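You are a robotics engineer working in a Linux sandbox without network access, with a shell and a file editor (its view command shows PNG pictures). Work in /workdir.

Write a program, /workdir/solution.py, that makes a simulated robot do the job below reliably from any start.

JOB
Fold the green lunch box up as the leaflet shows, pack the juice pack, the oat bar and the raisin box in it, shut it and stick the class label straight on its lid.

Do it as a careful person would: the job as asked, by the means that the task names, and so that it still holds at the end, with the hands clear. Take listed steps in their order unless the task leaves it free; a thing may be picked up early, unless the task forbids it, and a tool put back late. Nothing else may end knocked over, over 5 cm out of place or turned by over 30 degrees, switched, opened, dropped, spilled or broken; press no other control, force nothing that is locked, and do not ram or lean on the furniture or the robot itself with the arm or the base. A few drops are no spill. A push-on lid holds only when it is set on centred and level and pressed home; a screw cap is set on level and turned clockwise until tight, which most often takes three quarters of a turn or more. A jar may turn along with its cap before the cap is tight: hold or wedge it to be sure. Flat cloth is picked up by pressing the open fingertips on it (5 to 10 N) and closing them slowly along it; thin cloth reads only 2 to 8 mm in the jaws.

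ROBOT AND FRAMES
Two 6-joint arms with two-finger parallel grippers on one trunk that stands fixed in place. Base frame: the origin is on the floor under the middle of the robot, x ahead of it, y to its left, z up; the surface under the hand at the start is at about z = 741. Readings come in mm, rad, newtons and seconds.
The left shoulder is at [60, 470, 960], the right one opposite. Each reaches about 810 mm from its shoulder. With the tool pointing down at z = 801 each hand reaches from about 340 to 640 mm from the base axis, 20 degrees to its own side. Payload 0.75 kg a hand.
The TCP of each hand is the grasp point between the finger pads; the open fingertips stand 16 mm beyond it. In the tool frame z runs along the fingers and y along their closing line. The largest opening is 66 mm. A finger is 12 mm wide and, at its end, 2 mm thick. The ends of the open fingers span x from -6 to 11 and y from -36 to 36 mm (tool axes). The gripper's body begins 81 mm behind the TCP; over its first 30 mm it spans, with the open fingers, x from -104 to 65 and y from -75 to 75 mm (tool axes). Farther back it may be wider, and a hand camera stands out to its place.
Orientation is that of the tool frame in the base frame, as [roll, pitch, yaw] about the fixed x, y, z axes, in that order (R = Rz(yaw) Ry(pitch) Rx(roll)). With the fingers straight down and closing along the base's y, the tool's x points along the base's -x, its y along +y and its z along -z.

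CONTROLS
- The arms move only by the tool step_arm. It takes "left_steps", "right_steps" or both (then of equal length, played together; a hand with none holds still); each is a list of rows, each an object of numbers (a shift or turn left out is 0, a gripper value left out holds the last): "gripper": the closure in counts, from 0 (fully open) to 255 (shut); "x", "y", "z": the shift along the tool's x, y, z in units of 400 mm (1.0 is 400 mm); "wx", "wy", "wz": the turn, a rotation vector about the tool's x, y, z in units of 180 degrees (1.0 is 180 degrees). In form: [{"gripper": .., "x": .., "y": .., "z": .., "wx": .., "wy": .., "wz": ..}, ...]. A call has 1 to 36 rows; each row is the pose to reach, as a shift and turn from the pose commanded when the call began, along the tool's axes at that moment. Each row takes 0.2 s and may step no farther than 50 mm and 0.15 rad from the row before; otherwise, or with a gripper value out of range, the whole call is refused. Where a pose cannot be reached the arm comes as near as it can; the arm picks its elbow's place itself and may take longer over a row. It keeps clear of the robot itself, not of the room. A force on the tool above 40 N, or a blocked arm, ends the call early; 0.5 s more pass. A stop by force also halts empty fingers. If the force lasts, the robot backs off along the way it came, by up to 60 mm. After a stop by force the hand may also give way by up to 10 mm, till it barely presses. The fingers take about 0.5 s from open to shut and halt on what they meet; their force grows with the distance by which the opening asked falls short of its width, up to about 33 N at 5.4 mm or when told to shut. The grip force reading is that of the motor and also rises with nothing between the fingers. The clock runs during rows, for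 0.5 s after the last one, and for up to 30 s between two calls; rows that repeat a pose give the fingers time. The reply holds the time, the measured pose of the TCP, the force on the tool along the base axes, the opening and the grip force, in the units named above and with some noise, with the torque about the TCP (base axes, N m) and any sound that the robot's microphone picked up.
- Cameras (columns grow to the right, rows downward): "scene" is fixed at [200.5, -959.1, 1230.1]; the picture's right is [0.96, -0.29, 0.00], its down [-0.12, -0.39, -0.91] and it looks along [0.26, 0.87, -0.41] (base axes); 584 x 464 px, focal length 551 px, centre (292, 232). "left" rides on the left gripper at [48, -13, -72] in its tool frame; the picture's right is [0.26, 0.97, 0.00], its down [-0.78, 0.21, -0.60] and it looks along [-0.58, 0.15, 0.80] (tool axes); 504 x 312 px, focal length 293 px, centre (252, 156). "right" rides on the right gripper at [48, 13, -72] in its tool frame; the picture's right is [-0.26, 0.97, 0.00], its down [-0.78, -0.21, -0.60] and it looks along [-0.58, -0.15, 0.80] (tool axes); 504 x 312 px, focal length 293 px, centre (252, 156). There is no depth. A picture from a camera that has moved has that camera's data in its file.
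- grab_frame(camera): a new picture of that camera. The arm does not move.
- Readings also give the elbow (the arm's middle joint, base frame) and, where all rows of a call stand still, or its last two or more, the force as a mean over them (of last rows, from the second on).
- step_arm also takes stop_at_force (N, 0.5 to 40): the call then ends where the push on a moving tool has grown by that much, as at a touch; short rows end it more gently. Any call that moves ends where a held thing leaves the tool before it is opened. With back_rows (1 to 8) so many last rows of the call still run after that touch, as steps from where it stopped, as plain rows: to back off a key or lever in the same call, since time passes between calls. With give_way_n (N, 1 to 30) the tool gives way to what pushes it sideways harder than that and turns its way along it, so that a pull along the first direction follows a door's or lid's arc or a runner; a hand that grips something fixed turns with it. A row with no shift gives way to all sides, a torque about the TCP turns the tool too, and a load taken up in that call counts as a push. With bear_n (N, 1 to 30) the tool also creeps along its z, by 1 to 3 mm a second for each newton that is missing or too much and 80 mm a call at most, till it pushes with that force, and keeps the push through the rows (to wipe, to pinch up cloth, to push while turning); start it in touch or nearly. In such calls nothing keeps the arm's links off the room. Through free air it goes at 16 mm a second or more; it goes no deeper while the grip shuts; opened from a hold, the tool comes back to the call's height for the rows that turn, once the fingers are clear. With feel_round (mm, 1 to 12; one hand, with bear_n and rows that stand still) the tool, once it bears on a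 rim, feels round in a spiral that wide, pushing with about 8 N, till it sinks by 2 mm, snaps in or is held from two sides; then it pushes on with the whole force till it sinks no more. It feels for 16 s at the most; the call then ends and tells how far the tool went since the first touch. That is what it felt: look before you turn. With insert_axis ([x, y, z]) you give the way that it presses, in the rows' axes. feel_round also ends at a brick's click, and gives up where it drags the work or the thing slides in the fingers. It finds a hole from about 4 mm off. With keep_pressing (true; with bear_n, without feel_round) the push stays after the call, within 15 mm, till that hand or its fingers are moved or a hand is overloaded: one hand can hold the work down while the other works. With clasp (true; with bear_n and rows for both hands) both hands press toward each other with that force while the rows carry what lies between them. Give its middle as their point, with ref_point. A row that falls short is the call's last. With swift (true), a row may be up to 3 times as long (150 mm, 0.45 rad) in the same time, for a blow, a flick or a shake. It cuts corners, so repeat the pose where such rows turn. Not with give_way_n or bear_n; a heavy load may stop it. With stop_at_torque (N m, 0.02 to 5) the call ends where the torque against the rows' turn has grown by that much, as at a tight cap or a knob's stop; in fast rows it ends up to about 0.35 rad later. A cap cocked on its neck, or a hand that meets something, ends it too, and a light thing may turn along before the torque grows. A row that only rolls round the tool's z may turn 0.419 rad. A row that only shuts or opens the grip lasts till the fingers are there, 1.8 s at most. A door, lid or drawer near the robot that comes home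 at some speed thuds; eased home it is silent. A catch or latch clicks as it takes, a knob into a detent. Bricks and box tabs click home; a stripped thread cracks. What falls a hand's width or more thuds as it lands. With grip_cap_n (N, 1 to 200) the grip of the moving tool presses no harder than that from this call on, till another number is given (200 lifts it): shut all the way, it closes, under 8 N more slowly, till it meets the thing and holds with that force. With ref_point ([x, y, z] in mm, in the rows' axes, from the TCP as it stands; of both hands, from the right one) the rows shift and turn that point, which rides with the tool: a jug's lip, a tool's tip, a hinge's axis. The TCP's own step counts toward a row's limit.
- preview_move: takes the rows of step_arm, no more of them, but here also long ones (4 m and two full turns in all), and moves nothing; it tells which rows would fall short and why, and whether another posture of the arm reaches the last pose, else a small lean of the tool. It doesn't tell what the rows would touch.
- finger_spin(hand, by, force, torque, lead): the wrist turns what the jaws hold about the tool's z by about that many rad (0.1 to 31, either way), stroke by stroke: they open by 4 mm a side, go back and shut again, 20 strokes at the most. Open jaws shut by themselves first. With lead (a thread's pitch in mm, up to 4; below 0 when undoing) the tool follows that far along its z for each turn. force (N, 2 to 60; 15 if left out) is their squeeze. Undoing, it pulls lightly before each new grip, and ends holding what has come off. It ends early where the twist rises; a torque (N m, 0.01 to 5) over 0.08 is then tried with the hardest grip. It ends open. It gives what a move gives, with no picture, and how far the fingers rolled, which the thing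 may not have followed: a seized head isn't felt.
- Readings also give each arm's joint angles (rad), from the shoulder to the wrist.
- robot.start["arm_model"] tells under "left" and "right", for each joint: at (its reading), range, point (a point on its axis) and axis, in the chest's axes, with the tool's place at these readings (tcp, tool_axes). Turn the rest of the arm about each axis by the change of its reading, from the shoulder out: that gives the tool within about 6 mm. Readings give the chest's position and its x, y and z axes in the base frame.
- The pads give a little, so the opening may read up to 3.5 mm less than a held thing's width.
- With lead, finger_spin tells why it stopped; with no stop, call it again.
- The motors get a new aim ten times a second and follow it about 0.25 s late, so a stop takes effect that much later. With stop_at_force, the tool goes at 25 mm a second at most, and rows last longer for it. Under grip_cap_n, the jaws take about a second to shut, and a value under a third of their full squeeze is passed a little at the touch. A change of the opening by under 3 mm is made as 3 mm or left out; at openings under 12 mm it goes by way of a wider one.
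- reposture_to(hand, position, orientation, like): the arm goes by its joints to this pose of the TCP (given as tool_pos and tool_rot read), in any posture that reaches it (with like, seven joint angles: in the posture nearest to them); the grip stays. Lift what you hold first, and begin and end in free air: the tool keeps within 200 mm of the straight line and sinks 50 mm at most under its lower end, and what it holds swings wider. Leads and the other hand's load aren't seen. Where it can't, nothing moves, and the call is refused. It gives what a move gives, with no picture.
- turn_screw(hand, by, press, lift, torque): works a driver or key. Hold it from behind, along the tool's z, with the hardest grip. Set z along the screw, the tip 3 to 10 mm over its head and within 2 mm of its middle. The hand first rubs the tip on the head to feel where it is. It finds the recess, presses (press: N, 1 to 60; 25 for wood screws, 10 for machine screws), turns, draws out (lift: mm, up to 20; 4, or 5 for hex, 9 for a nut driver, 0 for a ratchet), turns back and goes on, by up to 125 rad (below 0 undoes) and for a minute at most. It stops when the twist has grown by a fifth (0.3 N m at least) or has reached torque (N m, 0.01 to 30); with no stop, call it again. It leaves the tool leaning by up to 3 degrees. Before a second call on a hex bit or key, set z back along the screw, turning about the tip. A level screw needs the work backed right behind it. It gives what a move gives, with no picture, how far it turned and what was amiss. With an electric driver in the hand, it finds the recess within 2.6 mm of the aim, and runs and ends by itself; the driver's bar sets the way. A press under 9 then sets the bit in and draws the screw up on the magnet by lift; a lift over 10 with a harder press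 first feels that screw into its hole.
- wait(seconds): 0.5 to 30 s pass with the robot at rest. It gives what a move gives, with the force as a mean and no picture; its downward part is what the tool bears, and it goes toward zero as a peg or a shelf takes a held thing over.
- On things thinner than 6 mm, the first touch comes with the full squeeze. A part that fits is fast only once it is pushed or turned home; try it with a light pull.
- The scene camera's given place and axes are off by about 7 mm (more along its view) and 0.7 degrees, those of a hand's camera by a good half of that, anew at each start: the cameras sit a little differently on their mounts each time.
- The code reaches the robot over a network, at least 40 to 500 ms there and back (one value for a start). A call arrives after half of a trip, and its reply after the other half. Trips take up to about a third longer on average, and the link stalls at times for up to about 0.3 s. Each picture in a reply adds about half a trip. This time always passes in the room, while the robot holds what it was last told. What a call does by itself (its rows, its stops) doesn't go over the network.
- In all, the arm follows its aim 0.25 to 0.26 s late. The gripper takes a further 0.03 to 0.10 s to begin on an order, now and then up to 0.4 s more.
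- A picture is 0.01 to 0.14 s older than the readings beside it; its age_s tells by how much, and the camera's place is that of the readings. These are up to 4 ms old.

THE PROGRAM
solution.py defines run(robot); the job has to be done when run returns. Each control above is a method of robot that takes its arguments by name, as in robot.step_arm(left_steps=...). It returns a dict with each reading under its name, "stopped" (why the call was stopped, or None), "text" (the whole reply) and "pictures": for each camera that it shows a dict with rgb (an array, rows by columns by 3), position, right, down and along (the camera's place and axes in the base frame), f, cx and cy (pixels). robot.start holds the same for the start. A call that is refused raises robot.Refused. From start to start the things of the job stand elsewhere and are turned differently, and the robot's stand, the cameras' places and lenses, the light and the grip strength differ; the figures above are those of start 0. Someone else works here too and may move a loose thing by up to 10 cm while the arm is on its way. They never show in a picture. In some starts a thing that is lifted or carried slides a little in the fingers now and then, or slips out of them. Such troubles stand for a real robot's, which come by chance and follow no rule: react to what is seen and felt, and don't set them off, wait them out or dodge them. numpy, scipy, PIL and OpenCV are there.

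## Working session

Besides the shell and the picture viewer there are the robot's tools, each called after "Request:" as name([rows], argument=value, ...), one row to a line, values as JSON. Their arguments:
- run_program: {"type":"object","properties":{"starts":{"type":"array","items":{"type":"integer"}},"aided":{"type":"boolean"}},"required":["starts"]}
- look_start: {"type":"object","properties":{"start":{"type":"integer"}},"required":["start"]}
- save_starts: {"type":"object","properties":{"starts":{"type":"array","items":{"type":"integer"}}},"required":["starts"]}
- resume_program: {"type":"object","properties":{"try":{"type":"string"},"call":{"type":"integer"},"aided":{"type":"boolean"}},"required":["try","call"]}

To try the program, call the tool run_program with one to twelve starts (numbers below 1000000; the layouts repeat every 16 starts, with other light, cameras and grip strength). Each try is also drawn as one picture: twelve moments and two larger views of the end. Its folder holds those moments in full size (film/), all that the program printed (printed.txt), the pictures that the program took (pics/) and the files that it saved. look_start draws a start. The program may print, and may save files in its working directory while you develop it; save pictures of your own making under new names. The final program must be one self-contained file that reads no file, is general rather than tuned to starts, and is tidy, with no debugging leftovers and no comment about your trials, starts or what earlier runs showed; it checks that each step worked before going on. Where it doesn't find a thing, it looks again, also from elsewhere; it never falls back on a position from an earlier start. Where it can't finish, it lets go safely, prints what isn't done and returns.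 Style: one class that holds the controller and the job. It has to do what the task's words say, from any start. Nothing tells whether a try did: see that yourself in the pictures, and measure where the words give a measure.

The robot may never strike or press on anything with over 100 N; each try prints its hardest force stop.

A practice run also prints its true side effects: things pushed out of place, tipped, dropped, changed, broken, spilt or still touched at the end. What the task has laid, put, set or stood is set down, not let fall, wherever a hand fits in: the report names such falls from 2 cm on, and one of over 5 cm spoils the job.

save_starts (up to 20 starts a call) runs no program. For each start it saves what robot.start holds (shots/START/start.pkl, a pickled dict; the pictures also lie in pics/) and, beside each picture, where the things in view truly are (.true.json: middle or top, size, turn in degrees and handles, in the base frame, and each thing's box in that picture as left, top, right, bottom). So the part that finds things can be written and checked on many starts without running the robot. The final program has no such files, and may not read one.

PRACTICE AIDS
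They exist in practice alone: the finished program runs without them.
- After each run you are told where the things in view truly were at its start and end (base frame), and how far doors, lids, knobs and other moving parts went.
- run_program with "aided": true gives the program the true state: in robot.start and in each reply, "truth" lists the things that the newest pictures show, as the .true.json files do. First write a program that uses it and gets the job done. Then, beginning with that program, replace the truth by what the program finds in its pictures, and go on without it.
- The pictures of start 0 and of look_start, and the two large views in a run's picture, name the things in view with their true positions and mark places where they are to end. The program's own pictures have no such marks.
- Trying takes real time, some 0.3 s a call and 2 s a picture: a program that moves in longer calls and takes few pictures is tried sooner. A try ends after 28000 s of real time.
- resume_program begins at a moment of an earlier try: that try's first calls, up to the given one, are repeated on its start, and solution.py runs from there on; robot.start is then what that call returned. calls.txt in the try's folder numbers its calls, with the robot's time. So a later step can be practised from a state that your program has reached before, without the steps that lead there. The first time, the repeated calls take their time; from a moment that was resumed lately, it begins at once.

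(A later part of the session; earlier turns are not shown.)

```bash
cd /workdir; cat dev/src/00_head* dev/src/10_arm*
```

```text
"""Folds the lunch box, packs it, shuts it and labels it.

Lengths are in mm, joint angles in rad, all other angles in degrees; poses are 4x4 matrices.
The box frame lies under the middle of the floor: x along the long side, y toward the lid, z up.
"""
import contextlib
import itertools
from collections import Counter, namedtuple
from functools import partial
from types import SimpleNamespace

import cv2
import numpy as np
from numpy.linalg import inv, norm
from scipy.ndimage import distance_transform_edt
from scipy.sparse import csgraph, csr_matrix
from scipy.spatial import ConvexHull, cKDTree
from scipy.spatial.transform import Rotation

X, Y, Z = np.eye(3)
ORIGIN = np.zeros(3)


def vec(*values):
    return np.array(values, float)


def unit(v):
    return v / np.maximum(norm(v, axis=-1, keepdims=True), 1e-12)


def sin(degrees):
    return np.sin(np.radians(degrees))


def cos(degrees):
    return np.cos(np.radians(degrees))


def polar(radius, degrees):
    return radius * vec(cos(degrees), sin(degrees))


def wrap(angle, period=360):
    return (angle + period / 2) % period - period / 2


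def bearing(v):
    return np.degrees(np.arctan2(v[1], v[0]))


def shift(v):
    pose = np.eye(4)
    pose[:3, 3] = v
    return pose


def turn(axis, degrees=1.0, about=ORIGIN):
    pose = np.eye(4)
    pose[:3, :3] = cv2.Rodrigues(np.radians(degrees) * axis)[0]
    pose[:3, 3] = about - pose[:3, :3] @ about
    return pose


def frame(origin, z, y):
    """The pose with this origin and z axis whose y axis is as near to y as can be."""
    z = unit(z)
    y = unit(y - z * (y @ z))
    pose = shift(origin)
    pose[:3, :3] = np.c_[np.cross(y, z), y, z]
    return pose


def apply(pose, points):
    return points @ pose[:3, :3].T + pose[:3, 3]


def standing(places, height):
    """The level poses at places (x, y, yaw)."""
    poses = np.tile(np.eye(4), (len(places), 1, 1))
    poses[:, :2, 0], poses[:, :2, 1] = polar(1, places[:, 2]).T, polar(1, places[:, 2] + 90).T
    poses[:, :2, 3], poses[:, 2, 3] = places[:, :2], height
    return poses


def turn_between(a, b):
    """Rotation vector (degrees, in the axes of a) that takes pose a to pose b."""
    return np.degrees(cv2.Rodrigues(a[:3, :3].T @ b[:3, :3])[0].ravel())


def blend(a, b, share):
    pose = a @ turn(turn_between(a, b), share)
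    pose[:3, 3] += share * (b[:3, 3] - a[:3, 3])
    return pose


def corners(xs, ys, zs):
    return np.array(list(itertools.product(xs, ys, zs)), float)


def spread(low, high, spacing):
    return np.linspace(low, high, int(np.ceil(abs(high - low) / spacing)) + 1)


def through(*keys, spacing=6.0):
    """Rows of numbers that run through the key rows in even steps."""
    keys = np.array(keys, float)
    return np.vstack([keys[:1]] + [np.linspace(a, b, int(np.abs(b - a).max() / spacing) + 2)[1:] for a, b in zip(keys, keys[1:])])


def thinned(points, spacing):
    return points[np.unique(np.round(points / spacing) @ (1e8, 1e4, 1), return_index=True)[1]]


def solid(points, spacing=12.0):
    """A convex body: its corners, its bounding planes and a cloud of points on its surface."""
    hull = ConvexHull(points)
    cloud = []
    for a, b, c in points[hull.simplices]:
        n = int(np.ceil(max(norm(b - a), norm(c - a), norm(c - b)) / spacing))
        i, j = np.triu_indices(n + 1)
        cloud.append(a + np.outer(i, b - a) / n + np.outer(n - j, c - a) / n)
    return SimpleNamespace(corners=points, planes=np.unique(hull.equations.round(3), axis=0),
                           cloud=thinned(np.vstack([points] + cloud), 0.7 * spacing))


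def block(size):
    return solid(corners(*np.outer(size, (-0.5, 0.5))))


def choices(**options):
    """All combinations of the options, those of the earliest values first."""
    picks = sorted(itertools.product(*(range(len(v)) for v in options.values())), key=sum)
    return [{name: values[i] for (name, values), i in zip(options.items(), pick)} for pick in picks]


# The arms.
HANDS = ('left', 'right')
SHOULDER = {'left': vec(60.1, 470, 960.1), 'right': vec(60.1, -470, 960.1)}
JOINT_SIGN = {'left': vec(-1, 1, 1, -1, 1, -1), 'right': np.ones(6)}
UPPER_ARM, ELBOW_OFFSET, FOREARM, HAND = 305.8, 0.1962, 300.0, 199.8
JOINT_LOW = vec(-2.2, -1.7, 0.42, -2.98, -1.77, -2.98)
JOINT_HIGH = vec(2.2, 1.2, 3.0, 2.98, 2.15, 2.98)
SOFTNESS = vec(0, 2.89, 2.03, 15, 10, 40) / 1e6
JOINT_AXES = (2, 1, 1, 2, 1, 2)
PARKED = vec(0, -0.9, 2.45, 0, 1.0, 0)
OPEN = 66.0
TIP = vec(2.5, 0, 16)
GENTLE_GRIP, FULL_GRIP = 5.5, 200
MOUNT = {hand: turn(Z, skew) @ frame(vec(50, 0, -73), vec(-0.597, 0, 0.802), -X) for hand, skew in zip(HANDS, (-15, 15))}

# The blank, lying flat: panel -> (parent, direction away from the crease, crease's distance, outline for x >= 0).
CARD = 3.0
LID_TOP = 60.0
SETTING_TIME = 8
MIDDLE_PANELS = {
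    'floor': (None, Y, 0, [(97, -54), (97, 54)]),
    'front': ('floor', -Y, 54, [(0, -101), (5.5, -102.5), (9.5, -106.5), (11, -112.7), (96.5, -112.7), (96.5, -54)]),
    'back': ('floor', Y, 54, [(96.5, 54), (96.5, 113.3)]),
    'lid': ('back', Y, 112, [(88.5, 112), (88.5, 218.5)]),
    'flap': ('lid', Y, 216.5, [(82.8, 216.5), (82.6, 254.1), (77, 264.9), (65.8, 271.3)]),
}
SIDE_PANELS = {
    'front ear': ('front', X, 95, [(95, -110.6), (120.7, -109.1), (145.7, -95), (145.8, -61.5), (141, -56.7), (95, -58.1)]),
    'back ear': ('back', X, 95, [(95, 58.1), (141, 56.7), (145.8, 61.5), (145.7, 95), (120.7, 109.1), (95, 110.6)]),
    'outer': ('floor', X, 98.2, [(98.2, -56), (158, -55.3), (158, 55.3), (98.2, 56)]),
    'top': ('outer', X, 156.2, [(156.2, -51.5), (163, -51.3), (163, 51.3), (156.2, 51.5)]),
    'inner': ('top', X, 163, [(163, -51.3), (221, -48.2), (221, 48.2), (163, 51.3)]),
    'wing': ('lid', X, 87, [(87, 115.1), (102.1, 120.5), (112.3, 128), (122.8, 139), (136.9, 160.6), (136.9, 194.8), (87, 212.7)]),
}
SIDES = {'left': -1, 'right': 1}
INNER, OUTER = 1, -1

# The sizes of the food.
FOOD = {'juice pack': vec(45, 78, 30), 'raisin box': vec(42, 60, 18), 'oat bar': vec(32, 84, 17)}

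# The label lies on the feeder, its header toward +y; the leaflet leans back toward +x.
LABEL = corners((-30, 30), (-40, 40), (0,))
FEEDER = corners((-60, 60), (-17, 102), (-75, 0))
LEAFLET = np.array([(0, 190, 0), (0, -190, 0), (155, -190, 268), (155, 190, 268)], float)

# What things look like from above: patches (half width, lowest y, highest y, colour), painted in turn. The first is the ground.
GREY, CREAM, WHITE = (128, 128, 128), (240, 232, 200), (240, 240, 240)
PRINTS = {
    'juice pack': [(34, -50, 50, GREY), (22.5, -39, 39, (240, 130, 40)), (16, 24, 38, (60, 55, 45)), (16, 3, 18, (245, 185, 140)),
                   (18.5, -29, -3, CREAM), (6, -25, -10, (245, 175, 70))],
    'raisin box': [(32, -41, 41, GREY), (21, -30, 30, (120, 45, 150)), (21, 23, 30, (200, 185, 205)), (17.5, -5, 16.5, CREAM),
                   (17, -17, -11, (175, 140, 190))],
    'oat bar': [(27, -53, 50, GREY), (16, -42, 42, (30, 95, 180)), (16, 25, 42, WHITE), (7, 0, 22, (165, 190, 220)), (11.5, -30, -5, CREAM)],
    'feeder': [(48, -8, 58, (80, 80, 85)), (30, -40, 40, WHITE), (30, 20.5, 40, (90, 185, 100))],
    'label': [(40, -48, 48, (70, 140, 80)), (30, -40, 40, WHITE), (30, 20.5, 40, (90, 185, 100))],
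}
HEIGHTS = {**{name: size[2] for name, size in FOOD.items()}, 'feeder': -FEEDER[0, 2], 'label': LID_TOP}

# The estimate: the box's place on the table, its creases, then a block of errors for each camera.
BOX_X, BOX_Y, TABLE, YAW, TIPPED = range(5)
PLACE = [BOX_X, BOX_Y, YAW]
CREASES = slice(5, 21)
BLOCK = {'left': 21, 'right': 34, 'scene': 47}
STATES = 60

# A stroke of one hand. plan(**variant) gives its legs, each a list of (pose, opening) waypoints, and act(legs, **variant)
# runs them. The hand may meet the moving panels and the things it is touching; the points in support must lie on the table,
# and those in swept must be free for the card to pass (both in the box frame). Its subject is looked at once more before it begins.
# It can be made only where the stroke that it comes after can be made too.
Stroke = namedtuple('Stroke', 'name plan act variants moving touching support swept hands subject after',
                    defaults=((), (), ORIGIN[None], ORIGIN[None], HANDS, 'box', None))


class Setback(Exception):
    """A step did not go as it should."""


class Slipped(Setback):
    """What the fingers held has left them."""


class LunchBoxJob:
    """The controller of both arms, what is known of the scene, and the steps of the job."""

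    def __init__(self, robot):
        self.robot = robot
        self.reply = robot.start
        self.random = np.random.default_rng(0)
        self.aim = {hand: self.read_joints(hand) for hand in HANDS}
        self.command = {hand: self.read_pose(hand) for hand in HANDS}
        self.friction = {hand: np.zeros(6) for hand in HANDS}
        self.opening = {hand: OPEN for hand in HANDS}
        self.hand = 'left'
        self.workers = list(HANDS)
        self.load, self.put_back = [], None
        self.push = 0.0
        self.adrift = set()
        self.clicks = 0
        self.done = set()
        self.tries, self.setbacks = Counter(), 0
        self.build_robot()
        self.build_blank()
        self.things = {}
        self.middle, self.on_table, self.table = None, [], None
        self.packed = {}
        self.casts = {camera: [] for camera in BLOCK}
        self.state = np.zeros(STATES)
        self.state[TABLE] = 741
        arm = [2.0] * 6 + [0.4] * 3 + [3.0] * 3 + [0.7]
        scene = [1e-3] * 6 + [0.7] * 3 + [6.0, 6.0, 12.0, 0.7]
        self.covariance = np.diag(np.r_[30, 30, 8, 8, 0.01, [0.3] * 16, arm, arm, scene] ** 2)

    # ---- Kinematics and motion ----

    @staticmethod
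    def links(hand, q):
        """Poses of the waist, upper arm, forearm, rolled forearm, wrist and tool."""
        q = np.degrees(q)
        offset = np.degrees(ELBOW_OFFSET)
        waist = shift(SHOULDER[hand]) @ turn(Z, q[0])
        upper = waist @ turn(Y, q[1] + offset)
        fore = upper @ shift(UPPER_ARM * Z) @ turn(Y, q[2] - offset)
        rolled = fore @ shift(FOREARM * Z) @ turn(Z, q[3])
        wrist = rolled @ turn(Y, q[4])
        return waist, upper, fore, rolled, wrist, wrist @ shift(HAND * Z) @ turn(Z, q[5])

    def forward(self, hand, q):
        return self.links(hand, q)[-1]

    @staticmethod
    def inverse(hand, poses, bend):
        """Joint angles for each pose, with the wrist bent down (bend = 1) or up (-1)."""
        poses = np.asarray(poses)
        x, y, z = np.moveaxis(poses[..., :3, 3] - HAND * poses[..., :3, 2] - SHOULDER[hand], -1, 0)
        waist = np.arctan2(y, x)
        elbow = np.arccos(np.clip((x * x + y * y + z * z - UPPER_ARM ** 2 - FOREARM ** 2) / (2 * UPPER_ARM * FOREARM), -1, 1))
        shoulder = np.arctan2(np.hypot(x, y), z) - np.arctan2(FOREARM * np.sin(elbow), UPPER_ARM + FOREARM * np.cos(elbow))
        x, y, z = np.moveaxis(poses[..., :3, :3], (-2, -1), (0, 1))
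        x, y = x * np.cos(waist) + y * np.sin(waist), y * np.cos(waist) - x * np.sin(waist)
        x, z = x * np.cos(shoulder + elbow) - z * np.sin(shoulder + elbow), z * np.cos(shoulder + elbow) + x * np.sin(shoulder + elbow)
        return np.stack([waist, shoulder - ELBOW_OFFSET, elbow + ELBOW_OFFSET, np.arctan2(bend * y[2], bend * x[2]),
                         bend * np.arccos(np.clip(z[2], -1, 1)), np.arctan2(bend * z[1], -bend * z[0])], -1)

    @staticmethod
    def joint_room(qs):
        """How far (rad) a run of postures keeps from the joints' ends, from a straight wrist and from a jump."""
        room = np.minimum(np.minimum(qs - JOINT_LOW, JOINT_HIGH - qs), np.abs(qs[..., 4:5]) - 0.2).min((-2, -1))
        return np.minimum(room, 0.8 - np.abs(np.diff(qs, axis=-2)).max((-2, -1), initial=0))

    @staticmethod
    def lag(q, direction):
        """How far the soft joints stay behind their aim, by friction and by the arm's weight."""
        _, upper, fore, rolled, _, tool = LunchBoxJob.links('left', np.r_[0, q[1:]])
        hand = np.cross(tool[:3, :3] @ vec(-10, 0, 85), -0.00736 * Z)
        elbow = hand[1] + 0.01128 * (rolled[0, 3] - fore[0, 3])
        shoulder = elbow + 0.0207 * (fore[0, 3] - upper[0, 3])
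        sag = vec(0, 2.89 * shoulder, 2.03 * elbow, 15 * hand @ fore[:3, 2], 10 * hand @ rolled[:3, 1], 40 * hand @ tool[:3, 2])
        return (direction * vec(2.5, 3.6 + 1.5 * abs(shoulder), 5.5, 2.5, 4, 2.5) - sag) / 1000

    def offsets(self, hand):
        """The true joint angles less their readings."""
        return np.radians(self.state[BLOCK[hand]:BLOCK[hand] + 6])

    def read_pose(self, hand):
        pose = shift(self.reply[hand + '_tool_pos'])
        pose[:3, :3] = Rotation.from_euler('xyz', self.reply[hand + '_tool_rot']).as_matrix()
        return pose

    def read_joints(self, hand):
        return np.delete(np.array(self.reply[hand + '_joint angles'], float), 2) * JOINT_SIGN[hand]

    def posture(self, hand):
        return self.read_joints(hand) + self.offsets(hand)

    def tool(self):
        """Where the working hand truly is."""
        return self.forward(self.hand, self.posture(self.hand))

    def width(self):
        return self.reply[self.hand + '_gripper_width']

    def reposture(self, hand, q):
        pose = self.forward(hand, q)
        self.call('reposture_to', hand=hand, position=pose[:3, 3].tolist(), like=np.insert(q * JOINT_SIGN[hand], 2, 0).tolist(),
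                  orientation=Rotation.from_matrix(pose[:3, :3]).as_euler('xyz').tolist())
        self.command[hand], self.aim[hand] = pose, self.read_joints(hand)
        self.adrift.discard(hand)

    def drive(self, hand, qs, openings, **options):
        """Runs a hand through postures (as read), one a row, aiming ahead by the joints' lag."""
        poses = []
        for q in qs:
            self.friction[hand] = np.clip(self.friction[hand] + (q - self.aim[hand]) / 0.001, -1, 1)
            self.aim[hand] = q
            poses.append(self.forward(hand, q + self.lag(q, self.friction[hand])))
        poses, openings = self.rows([(self.command[hand], self.opening[hand])] + list(zip(poses, openings)),
                                    *(1 + 2 * options.get('swift', False)) * vec(49, 8.4))
        openings = self.in_steps(self.opening[hand], openings)
        for first in range(0, len(poses), 36):
            base, rows = self.command[hand], []
            for pose, opening in zip(poses[first:first + 36], openings[first:]):
                values = np.r_[apply(inv(base), pose[:3, 3]) / 400, turn_between(base, pose) / 180,
                               np.clip(255 * (1 - opening / OPEN), 0, 255)]
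                rows.append(dict(zip(('x', 'y', 'z', 'wx', 'wy', 'wz', 'gripper'), values.tolist())))
            self.call('step_arm', **{hand + '_steps': rows}, **options)
            self.command[hand], self.opening[hand] = pose, opening
            if self.reply['stopped']:
                self.command[hand], self.aim[hand] = self.read_pose(hand), self.read_joints(hand)
                self.push = 0.0
                self.adrift.add(hand)
                raise (Slipped if 'left the tool' in self.reply['stopped'] else Setback)(self.reply['stopped'])

    @staticmethod
    def rows(waypoints, stride=32.0, swing=6.0):
        """Cuts the way between (pose, opening) waypoints into rows; the first waypoint is left out."""
        poses, openings = [], []
        for (a, wide_a), (b, wide_b) in zip(waypoints, waypoints[1:]):
            n = int(np.ceil(max(norm(b[:3, 3] - a[:3, 3]) / stride, norm(turn_between(a, b)) / swing,
                                abs(wide_b - wide_a) / min(stride, 22), 0.01)))
            for share in np.arange(1, n + 1) / n:
                poses.append(blend(a, b, share))
                openings.append(wide_a + share * (wide_b - wide_a))
        return poses, openings

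    def move(self, waypoints, stride=32.0, swing=6.0, dwell=0, push=0.0, **options):
        """Moves the working hand through (true pose, opening) waypoints; by the last it presses down with push (N)."""
        hand = self.hand
        q = self.aim[hand] + self.offsets(hand)
        q -= self.push * self.give(q)
        poses, openings = self.rows([(self.forward(hand, q), self.opening[hand])] + list(waypoints), stride, swing)
        qs = self.inverse(hand, poses + poses[-1:] * dwell, np.sign(q[4]))
        if self.joint_room(np.vstack([q, qs])) < -0.1:
            raise Setback('the hand cannot follow the way')
        qs += [force * self.give(q) for q, force in zip(qs, np.linspace(push and self.push, push, len(qs) + 1)[1:])]
        self.push = push
        self.drive(hand, qs - self.offsets(hand), openings + openings[-1:] * dwell, **options)

    def insist(self, waypoints, **how):
        """A move in which card may slide out from between the fingers."""
        for waypoint in waypoints:
            for _ in range(6):
                with contextlib.suppress(Slipped):
                    self.move([waypoint], **how)
                    break

    def settle(self, waypoint, tolerance=1.0):
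        """Takes out what is left of the servo error at a waypoint in free air."""
        for _ in range(4):
            if np.abs(apply(self.tool(), TIP) - apply(waypoint[0], TIP)).max() < tolerance:
                return
            self.aim[self.hand] = self.read_joints(self.hand)
            self.move([waypoint])

    def give(self, q):
        """How far the joints yield to one newton on the fingertips from below."""
        links = self.links(self.hand, q)
        tip = apply(links[-1], TIP)
        return SOFTNESS * [np.cross(tip - link[:3, 3], -Z) @ link[:3, axis] for link, axis in zip(links, JOINT_AXES)]

    @staticmethod
    def in_steps(present, openings):
        """The gripper makes no change under 3 mm, so it is led to its last opening in larger ones."""
        result = [openings[-1]]
        for opening in openings[-2::-1]:
            change = opening - result[0]
            result.insert(0, result[0] if abs(change) < 1.7 else result[0] + np.sign(change) * max(abs(change), 3.3))
        for i, opening in enumerate(result):
            if abs(opening - present) >= 3 or opening in (0, OPEN):
                break
            result[i] = present
        return result

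    def bear_down(self, waypoints, most, **how):
        """A move against springy card, with as much push (N) as it takes to keep the fingertips at their height."""
        for waypoint in waypoints:
            push = self.push
            self.insist([waypoint], push=push, **how)
            wanted = np.clip(push + self.held_up(waypoint) / self.softness(), 0, most)
            if abs(self.held_up(waypoint)) > 2.5 and wanted != push:
                self.insist([waypoint], push=wanted)

    def wait(self, seconds):
        self.call('wait', seconds=seconds)

    def softness(self):
        """How far (mm) the fingertips yield to one newton from below."""
        q = self.posture(self.hand)
        return apply(self.tool() - self.forward(self.hand, q + self.give(q)), TIP)[2]

    def held_up(self, waypoint):
        """How far the fingertips stand above a waypoint."""
        return apply(self.tool() - waypoint[0], TIP)[2]

    def call(self, control, **arguments):
        try:
            self.reply = getattr(self.robot, control)(**arguments)
        except self.robot.Refused as refusal:
            raise Setback(str(refusal)) from None
        self.clicks += sum(line.count('click') for line in self.reply['text'].splitlines() if line.startswith('heard'))
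```

```bash
cd /workdir; cat dev/src/20_world* dev/src/40_plan*
```

```text
    # ---- The shapes of the robot, the box and the other things ----

    def build_robot(self):
        finger = np.vstack([corners((-2.4, 7.4), (0, 2), (16,)), corners((-26, 38), (5, 27), (-42, -70))])
        self.fingers = {side: solid(finger * vec(1, side, 1)) for side in (-1, 1)}
        self.gripper = [solid(corners((-22, 28), (-75, 75), (-100, -68))),
                        solid(corners((-40, 30), (-32, 32), (-200, -95))),
                        solid(np.array([(x, y, z) for y in (-24, 24) for x, z in
                                        ((-40, -136), (-40, -118), (-63, -96), (-105, -113), (-94, -138))], float))]
        self.lens = {hand: solid(corners((33, 65), (y - 14, y + 14), (-92, -64))) for hand, y in zip(HANDS, (-13, 13))}
        self.upper_arm = solid(corners((-65, 35), (-40, 40), (140, UPPER_ARM + 25)), 25)
        self.forearm = solid(corners((-28, 28), (-36, 36), (-FOREARM, 22)), 25)
        self.plate = solid(corners((-100, 172), (-592, 592), (790, 836)), 18)
        self.pedestal = solid(corners((-75, 75), (-75, 75), (-125, 20)), 25)

    def build_blank(self):
        self.panels = {}
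        for name, (parent, out, distance, half) in MIDDLE_PANELS.items():
            self.add_panel(name, parent, out, distance, half + [(-x, y) for x, y in half[::-1] if x])
        for side, sign in SIDES.items():
            for name, (parent, out, distance, outline) in SIDE_PANELS.items():
                parent = parent if parent in MIDDLE_PANELS else f'{side} {parent}'
                self.add_panel(f'{side} {name}', parent, sign * out, distance, [(sign * x, y) for x, y in outline[::sign]])
        for name, panel in self.panels.items():
            joined = [other for key, other in self.panels.items() if key == panel.parent or other.parent == name]
            panel.cut = np.array([all(cv2.pointPolygonTest(other.outline, tuple(point[:2]), False) < 0 for other in joined)
                                  for point in panel.rim + 2.5 * panel.outward])

    def add_panel(self, name, parent, out, distance, outline):
        flat = np.c_[outline, np.zeros(len(outline))]
        rim, outward = [], []
        for a, b in zip(flat, np.roll(flat, -1, axis=0)):
            for share in spread(0, 1, 5 / norm(b - a))[1:-1]:
                rim.append(a + share * (b - a))
                outward.append(np.cross(unit(b - a), Z))
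        index = CREASES.start + len(self.panels) - 1
        self.panels[name] = SimpleNamespace(
            parent=parent, index=index, chain=self.panels[parent].chain + [index] if parent else [],
            out=out, axis=np.cross(out, Z), pivot=out * distance + CARD / 2 * Z, length=(flat @ out).max() - distance,
            outline=np.float32(outline), rim=np.array(rim), outward=np.array(outward),
            body=solid(np.vstack([flat, flat + CARD * Z]), 10))

    def angle(self, name):
        return self.state[self.panels[name].index]

    def bent(self, angles):
        """The estimate with some creases at other angles."""
        state = self.state.copy()
        for name, angle in angles.items():
            state[self.panels[name].index] = angle
        return state

    def panel_poses(self, state=None):
        """For each panel, the pose that takes it from the flat blank to where it is."""
        state = self.state if state is None else state
        poses = {}
        for name, panel in self.panels.items():
            if panel.parent:
                poses[name] = poses[panel.parent] @ turn(panel.axis, state[panel.index], panel.pivot)
            else:
                poses[name] = self.footing(state) @ turn(-X, state[TIPPED], self.panels['back'].pivot)
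        return poses

    def footing(self, state=None):
        """The box frame as it is with the floor on the table."""
        state = self.state if state is None else state
        return shift(state[:3]) @ turn(Z, state[YAW])

    def box_bodies(self, state=None, without=()):
        return [(self.panels[name].body, pose) for name, pose in self.panel_poses(state).items() if name not in without]

    def hand_bodies(self, hand, tool):
        return [(body, tool) for body in [self.lens[hand]] + self.gripper]

    def finger_bodies(self, tool, opening):
        return [(body, tool @ shift(side * opening / 2 * Y)) for side, body in self.fingers.items()]

    def arm_bodies(self, hand, q, opening=None):
        """The lens, the gripper and the arm, and with an opening the fingers and their load too."""
        _, upper, _, rolled, _, tool = self.links(hand, q)
        bodies = self.hand_bodies(hand, tool) + [(self.forearm, rolled), (self.upper_arm, upper)]
        if opening is not None:
            bodies += self.finger_bodies(tool, opening) + [(body, tool @ pose) for body, pose in self.load if hand == self.hand]
        return bodies

    def room_bodies(self, without=()):
        """The robot's stand and all things but the box."""
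        return [(self.plate, np.eye(4))] + [(thing.body, thing.pose) for name, thing in self.things.items() if name not in without]

    @staticmethod
    def cloud(bodies):
        return np.vstack([np.zeros((0, 3))] + [apply(pose, body.cloud) for body, pose in bodies])

    @staticmethod
    def gap(bodies, points, enough=30.0):
        """The least distance, up to enough, from the points to the bodies; below zero inside them."""
        for body, pose in bodies:
            local = (points - pose[:3, 3]) @ pose[:3, :3]
            near = local[((local > body.corners.min(0) - abs(enough)) & (local < body.corners.max(0) + abs(enough))).all(1)]
            if len(near):
                enough = min(enough, (near @ body.planes[:, :3].T + body.planes[:, 3]).max(1).min())
        return enough

    @staticmethod
    def hidden(eye, points, bodies, margin=0.0):
        """Which of the points lie behind one of the bodies, grown by a margin."""
        result = np.zeros(len(points), bool)
        for body, pose in bodies:
            normals = body.planes[:, :3] @ pose[:3, :3].T
            height = (normals @ (eye - pose[:3, 3]) + body.planes[:, 3] - margin)[:, None]
            rate = normals @ (points - eye).T
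            crossing = -height / np.where(rate == 0, 1e-9, rate)
            enter = np.where(rate < 0, crossing, 0).max(0, initial=0)
            result |= enter < np.where(rate >= 0, crossing, 1).min(0, initial=1)
        return result

    # ---- Planning ----

    def obstacles(self, hand, without=(), other_posture=None):
        """Points on everything but the box and this arm."""
        other = HANDS[hand == 'left']
        other_arm = self.arm_bodies(other, self.posture(other) if other_posture is None else other_posture, OPEN)
        return self.cloud(self.room_bodies(without) + other_arm + [(self.pedestal, shift(SHOULDER[hand]))])

    def clearance(self, hand, q, opening, points):
        """How far the arm, with what it carries, keeps from the points, the table and itself."""
        bodies = self.arm_bodies(hand, q, opening)
        lowest = min(apply(pose, body.corners)[:, 2].min() for body, pose in bodies)
        return min(lowest - self.state[TABLE], self.gap(bodies, points), self.gap(bodies[4:6], self.cloud(bodies[3:4])) + 5)

    def joint_rows(self, hand, start, goal):
        """Postures from start to goal, near enough to each other to be rows."""
        poses = [self.forward(hand, q) for q in np.linspace(start, goal, 9)]
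        need = max(max(norm(b[:3, 3] - a[:3, 3]) / 34, norm(turn_between(a, b)) / 6.2) for a, b in zip(poses, poses[1:]))
        return np.linspace(start, goal, int(max(8 * need, np.abs(goal - start).max() / 0.25)) + 2)[1:]

    def route(self, hand, goal, opening):
        """A clear way to a posture, through raised postures if need be."""
        start = self.aim[hand] + self.offsets(hand)
        points = np.vstack([self.obstacles(hand), self.cloud(self.box_bodies())])
        ends = [self.clearance(hand, q, opening, points) - 2 for q in (start, goal)]
        for attempt in range(60):
            vias = [q - min(0.15 * attempt, 0.6) * vec(0, 1, 0, 0, 0, 0) + (attempt > 4) * self.random.normal(0, 0.2, 6)
                    for q in (start, goal)]
            if attempt > 4:
                vias = [q + (via - q) * self.random.uniform(0.3, 1.3) for q, via in zip((start, goal), vias)]
            stops = [start] + [np.clip(via, JOINT_LOW, JOINT_HIGH) for via in vias if attempt] + [goal]
            qs = np.vstack([self.joint_rows(hand, a, b) for a, b in zip(stops, stops[1:])])
            if all(self.clearance(hand, qs[i], opening, points) > min(18, ends[0] + 3 * i, ends[1] + 3 * max(len(qs) - 2 - i, 0))
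                   for i in self.random.permutation(len(qs))):
                return qs
        raise Setback('there is no clear way for the arm')

    def travel(self, hand, goal, opening=OPEN):
        """Takes a hand to a true posture and makes it the working hand."""
        if hand != self.hand:
            self.park(self.hand)
        opening = self.opening[hand] if self.load else opening
        qs = self.route(hand, goal, opening) - self.offsets(hand)
        self.hand = hand
        self.drive(hand, qs, [opening] * len(qs))
        if hand in self.adrift or np.abs(self.read_joints(hand) - qs[-1]).max() > 0.2:
            self.reposture(hand, qs[-1])

    def park(self, hand):
        if np.abs(self.posture(hand) - PARKED).max() > 0.15:
            self.hand = hand
            self.travel(hand, PARKED, OPEN)

    def look(self, target, toward=Z, distance=210.0, insist=4.0, hand=None, roll=None):
        """A hand camera's picture of the target, from as near to the given side as is handy."""
        hand = hand or self.hand
        sides = [unit(toward)] + [vec(cos(a) * cos(e), sin(a) * cos(e), sin(e)) for e in (78, 60, 42) for a in range(0, 360, 30)]
        cameras = np.array([frame(target + distance * side, -side, vec(1, 0.1, 0.01)) @ turn(Z, spin)
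                            for side in sides for spin in range(0, 360, 30)])
        qs = self.inverse(hand, cameras @ inv(MOUNT[hand]), 1)
        cost = norm(qs - self.posture(hand), axis=1) + insist * norm(cameras[:, :3, 2] + unit(toward), axis=1)
        if roll is not None:
            cost += 2 * np.abs(qs[:, 5] - roll)
        points = np.vstack([self.obstacles(hand), self.cloud(self.box_bodies())])
        for i in np.argsort(cost):
            if self.joint_room(qs[i:i + 1]) > 0 and self.clearance(hand, qs[i], OPEN, points) > 22:
                self.travel(hand, qs[i], OPEN)
                return self.snap(hand)
        raise Setback('there is no place to look from')

    @staticmethod
    def at_tip(pose, opening, finger=0):
        """The waypoint that puts the tip of a finger (-1 or 1), or the point between the tips, at a pose."""
        return pose @ shift(-TIP - finger * opening / 2 * Y), opening

    def stroke_is_clear(self, hand, qs, openings, things, panels):
        """The whole hand keeps off the things; all but the fingers keeps off the table and these panels."""
        return all(self.gap(self.arm_bodies(hand, qs[i], openings[i]), things) > 7 and self.clearance(hand, qs[i], None, panels) > 0.5
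                   for i in self.random.permutation(len(qs)))

    def review(self, doubts=(), slide=6.0):
        """Looks what a stroke has done to the box, from more sides if the first look leaves it in doubt."""
        self.loosen(slide, 3.0)
        views = [self.snap('scene'), self.snap(self.hand)]
        for attempt in range(5):
            if self.observe(views, doubts):
                return
            if attempt == 2:
                self.park(self.hand)
                self.find_box([self.snap('scene')])
            toward = apply(turn(Z, self.state[YAW] + 50 * (-1) ** attempt), vec(0, -0.5, 1))
            hand_view = self.look(apply(self.footing(), vec(0, 20, 30)), toward, 260)
            views = [self.snap('scene'), hand_view]
        raise Setback('the box cannot be made out')

    def course(self, legs):
        """The poses and openings of a whole stroke, in coarse steps."""
        waypoints = sum(legs.values(), [])
        return self.rows(waypoints[:1] + waypoints, swing=12)

    def placed(self, place):
        """The estimate with the box at another place (x, y, yaw)."""
        state = self.state.copy()
        state[PLACE] = place
        return state

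    def choose(self, stroke, margin=0.0):
        """The stroke with a hand, a first posture and a variant that make it; None if there are none."""
        if self.overlap(self.footing()[None], stroke.support)[0] < -10 or self.gap(self.room_bodies(), apply(self.footing(), stroke.swept)) < 4:
            return None
        panels = self.cloud(self.box_bodies(without=stroke.moving))
        options = []
        for rank, variant in enumerate(stroke.variants):
            poses, openings = self.course(stroke.plan(**variant))
            for hand, bend in itertools.product(self.hands_for(stroke), (1, -1)):
                qs = self.inverse(hand, poses, bend)
                room = self.joint_room(qs)
                if room > margin:
                    cost = 0.2 * rank / len(stroke.variants) - min(room, 0.25) + 0.01 * norm(qs[0] - self.posture(hand))
                    options.append((cost, hand, qs, openings, variant))
        for _, hand, qs, openings, variant in sorted(options, key=lambda option: option[0]):
            if self.stroke_is_clear(hand, qs, openings, self.obstacles(hand, stroke.touching, PARKED), panels):
                return (stroke, hand, qs[0], variant) if not stroke.after or self.choose(stroke.after) else None
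        return None

    def perform(self, *strokes, may_shift=True):
        """Makes one of the strokes, once the hand has seen from close by that its subject is still there."""
        for _ in range(5):
            stroke, hand, q, variant = self.get_ready(strokes, may_shift)
            planned, opening = stroke.plan(**variant)['enter'][0]
            self.travel(hand, q, opening)
            if self.recheck(stroke.subject):
                legs = stroke.plan(**variant)
                if norm(legs['enter'][0][0][:3, 3] - planned[:3, 3]) < 15:
                    self.tries[stroke.name] += 1
                    return stroke.act(legs, **variant)
        raise Setback(f'nothing stays in sight to {strokes[0].name}')

    def overlap(self, poses, points):
        """For each pose of the points, how far they lie within the part of the table that is known."""
        moved = poses[:, :2] @ np.insert(points, 3, 1, axis=1).T
        return -(self.table[:, :2] @ moved + self.table[:, 2:]).max((1, 2))

    def room_map(self, without=()):
        """Gives a function that tells for many moves of some points roughly how far they keep from the things."""
        corner, free = vec(-400, -800, self.state[TABLE] - 4), np.ones((180, 250, 40), bool)

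        def cells(moves, points):
            moved = np.float32(moves[:, :3] / 8) @ np.float32(np.insert(points, 3, 1, axis=1).T)
            return tuple(np.clip(np.int32(moved[:, i] - corner[i] / 8), 0, size - 1) for i, size in enumerate(free.shape))

        stand = [(self.pedestal, shift(shoulder)) for shoulder in SHOULDER.values()]
        free[cells(np.eye(4)[None], self.cloud(self.room_bodies(without) + stand))] = False
        distance = 8 * distance_transform_edt(free)
        return lambda moves, points: distance[cells(moves, points)].min(1)

    def scope(self, stroke, moves, distance, only=None):
        """For each way to make a stroke (or only one leg): its joint room and first posture after each move of the box."""
        panels = self.cloud(self.box_bodies(without=stroke.moving))
        supported = (self.overlap(moves @ self.footing(), stroke.support) > 0) & (distance(moves @ self.footing(), stroke.swept) > 14)
        for variant, hand in itertools.product(stroke.variants, self.hands_for(stroke)):
            poses, openings = self.course({name: leg for name, leg in stroke.plan(**variant).items() if only in (None, name)})
            bodies = [body for pose in poses for body in self.hand_bodies(hand, pose)]
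            clear = min(self.gap(bodies, panels, 2), self.cloud(bodies)[:, 2].min() - self.state[TABLE]) > 1
            bodies += [body for waypoint in zip(poses, openings) for body in self.finger_bodies(*waypoint)]
            swept = thinned(self.cloud(bodies), 22)
            least = distance(np.eye(4)[None], swept)[0]
            if least > 19 or not self.choose(stroke._replace(variants=[variant], hands=[hand])):
                least = 19
            for bend in (1, -1):
                first = self.inverse(hand, moves @ poses[0], bend)
                room = self.joint_room(first[:, None]) * supported * clear
                for some in poses[::5] + [np.array(poses)]:
                    room[room > 0] = self.joint_room(self.inverse(hand, moves[room > 0, None] @ some, bend))
                room[room > 0] *= distance(moves[room > 0], swept) >= max(least, 1)
                yield room, first

    def make_way(self, strokes):
        """Slides the box toward the nearest place where one of the strokes can be made, as far as one grip goes."""
        state, distance = self.state, self.room_map()
        span, turns = (40, 1) if 'lid' in self.done else (14, 36)
        cells = corners(range(2 * span + 1), range(2 * span + 1), range(turns))
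        places = state[PLACE] + (cells - (span, span, 0)) * (20, 20, 10)
        moves = standing(places, state[TABLE]) @ inv(self.footing())
        leeway = np.minimum(distance(moves, thinned(self.cloud(self.box_bodies()), 18)),
                            self.overlap(moves @ self.footing(), self.panels['floor'].body.corners) + 30)
        here = (cells == (span, span, 0)).all(1)
        free = leeway >= min(leeway[here][0], 15)
        cells, places, moves, here, cramp = cells[free], places[free], moves[free], here[free], np.maximum(40 - leeway[free], 0)
        graph, layers = self.slide_graph(cells, moves, cramp, distance)
        count, (cost, previous) = len(cells), csgraph.dijkstra(graph, True, here.argmax(), True)
        rooms = np.array([np.max([room for room, _ in self.scope(stroke, moves, distance)], 0) for stroke in strokes]).clip(0, 0.25)
        stretch = np.min([norm(places[:, :2] - shoulder[:2], axis=1) for shoulder in SHOULDER.values()], 0).clip(440)
        cost = np.where((rooms.max(0) > 0.05) & ~here, cost[:count] + 5 * cramp + 3 * stretch - 1500 * rooms.sum(0), np.inf)
        for _ in range(25):
            path = [cost.argmin()]
            if np.isinf(cost[path[0]]):
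                break
            self.state = self.placed(places[path[0]])
            possible = any(self.choose(stroke, 0.04) for stroke in strokes)
            self.state = state
            cost[np.abs(cells - cells[path[0]]).max(1) <= 1] = np.inf
            while previous[path[0]] >= 0:
                path.insert(0, previous[path[0]])
            held = np.array(list(itertools.takewhile(lambda node: node >= count, path[1:])))
            slide = layers[held[0] // count](places[held % count])
            if possible and self.choose(slide):
                self.perform(slide, may_shift=False)
                return True
        return False

    def expect(self, angles, spread=40, slide=12):
        """Looks how near some creases have come to the angles that a stroke should have left them at."""
        self.state = self.bent(angles)
        self.review([([name], 0, angle + spread) for name, angle in angles.items()], slide)

    def slide_graph(self, cells, moves, cramp, distance):
        """The efforts of sliding the box between cells: one layer of nodes for the box let go, and one for each grip on it."""
        pairs = cKDTree(cells, boxsize=(99, 99, 36)).query_pairs(1.8, output_type='ndarray')
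        a, b = np.vstack([pairs, pairs[:, ::-1]]).T
        effort = norm(wrap(cells[a] - cells[b], 36), axis=1) * (10 + cramp[a] + cramp[b])
        layers, links = [None], []
        for way in (self.sliding, self.dragging):
            stroke = way(self.state[PLACE][None])
            for (start, _), (room, posture) in zip(self.scope(stroke, moves, distance), self.scope(stroke, moves, distance, 'leave')):
                taken, held, base = np.flatnonzero(start > 0.03), np.flatnonzero(room > 0.03), len(layers) * len(cells)
                follows = (np.minimum(room[a], room[b]) > 0.03) & (np.abs(posture[a] - posture[b]).max(1) < 0.5)
                follows &= (cells[a, 2] == cells[b, 2]) | (way == self.sliding)
                links += [np.c_[a + base, b + base, effort][follows], np.c_[taken, taken + base, 400 - 200 * start[taken]],
                          np.c_[held + base, held, np.ones(len(held))]]
                layers.append(way)
        *ends, efforts = np.vstack(links).T
        return csr_matrix((efforts, np.int32(ends)), [len(layers) * len(cells)] * 2), layers

    def hands_for(self, stroke):
        return [hand for hand in stroke.hands if hand in self.workers or len(stroke.hands) == 1]

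    def get_ready(self, strokes, may_shift=True):
        """Chooses the first of the strokes that is within reach, sliding the box till there is one."""
        for _ in range(8):
            choice = next(filter(None, map(self.choose, strokes)), None)
            if choice:
                return choice
            if not may_shift:
                break
            if not self.make_way(strokes):
                if 'room' in self.done:
                    raise Setback(f'there is no room to {strokes[0].name}')
                self.make_room()
                return self.get_ready(strokes)
        raise Setback(f'the hand cannot get there to {strokes[0].name}')

    def recheck(self, subject):
        """Looks whether the box or another thing is still there; if not, finds it anew and returns False."""
        if subject == 'box':
            self.loosen(1.0, 0.5)
            if self.observe([self.snap('scene'), self.snap(self.hand)], scales=(2.5, 1, 1)):
                return True
            self.review()
        elif subject is None or self.find(self.snap(self.hand), subject, np.r_[self.things[subject].pose[:2, 3], self.state[TABLE]], 50):
            return True
        else:
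            self.seek(subject)
        return False
```

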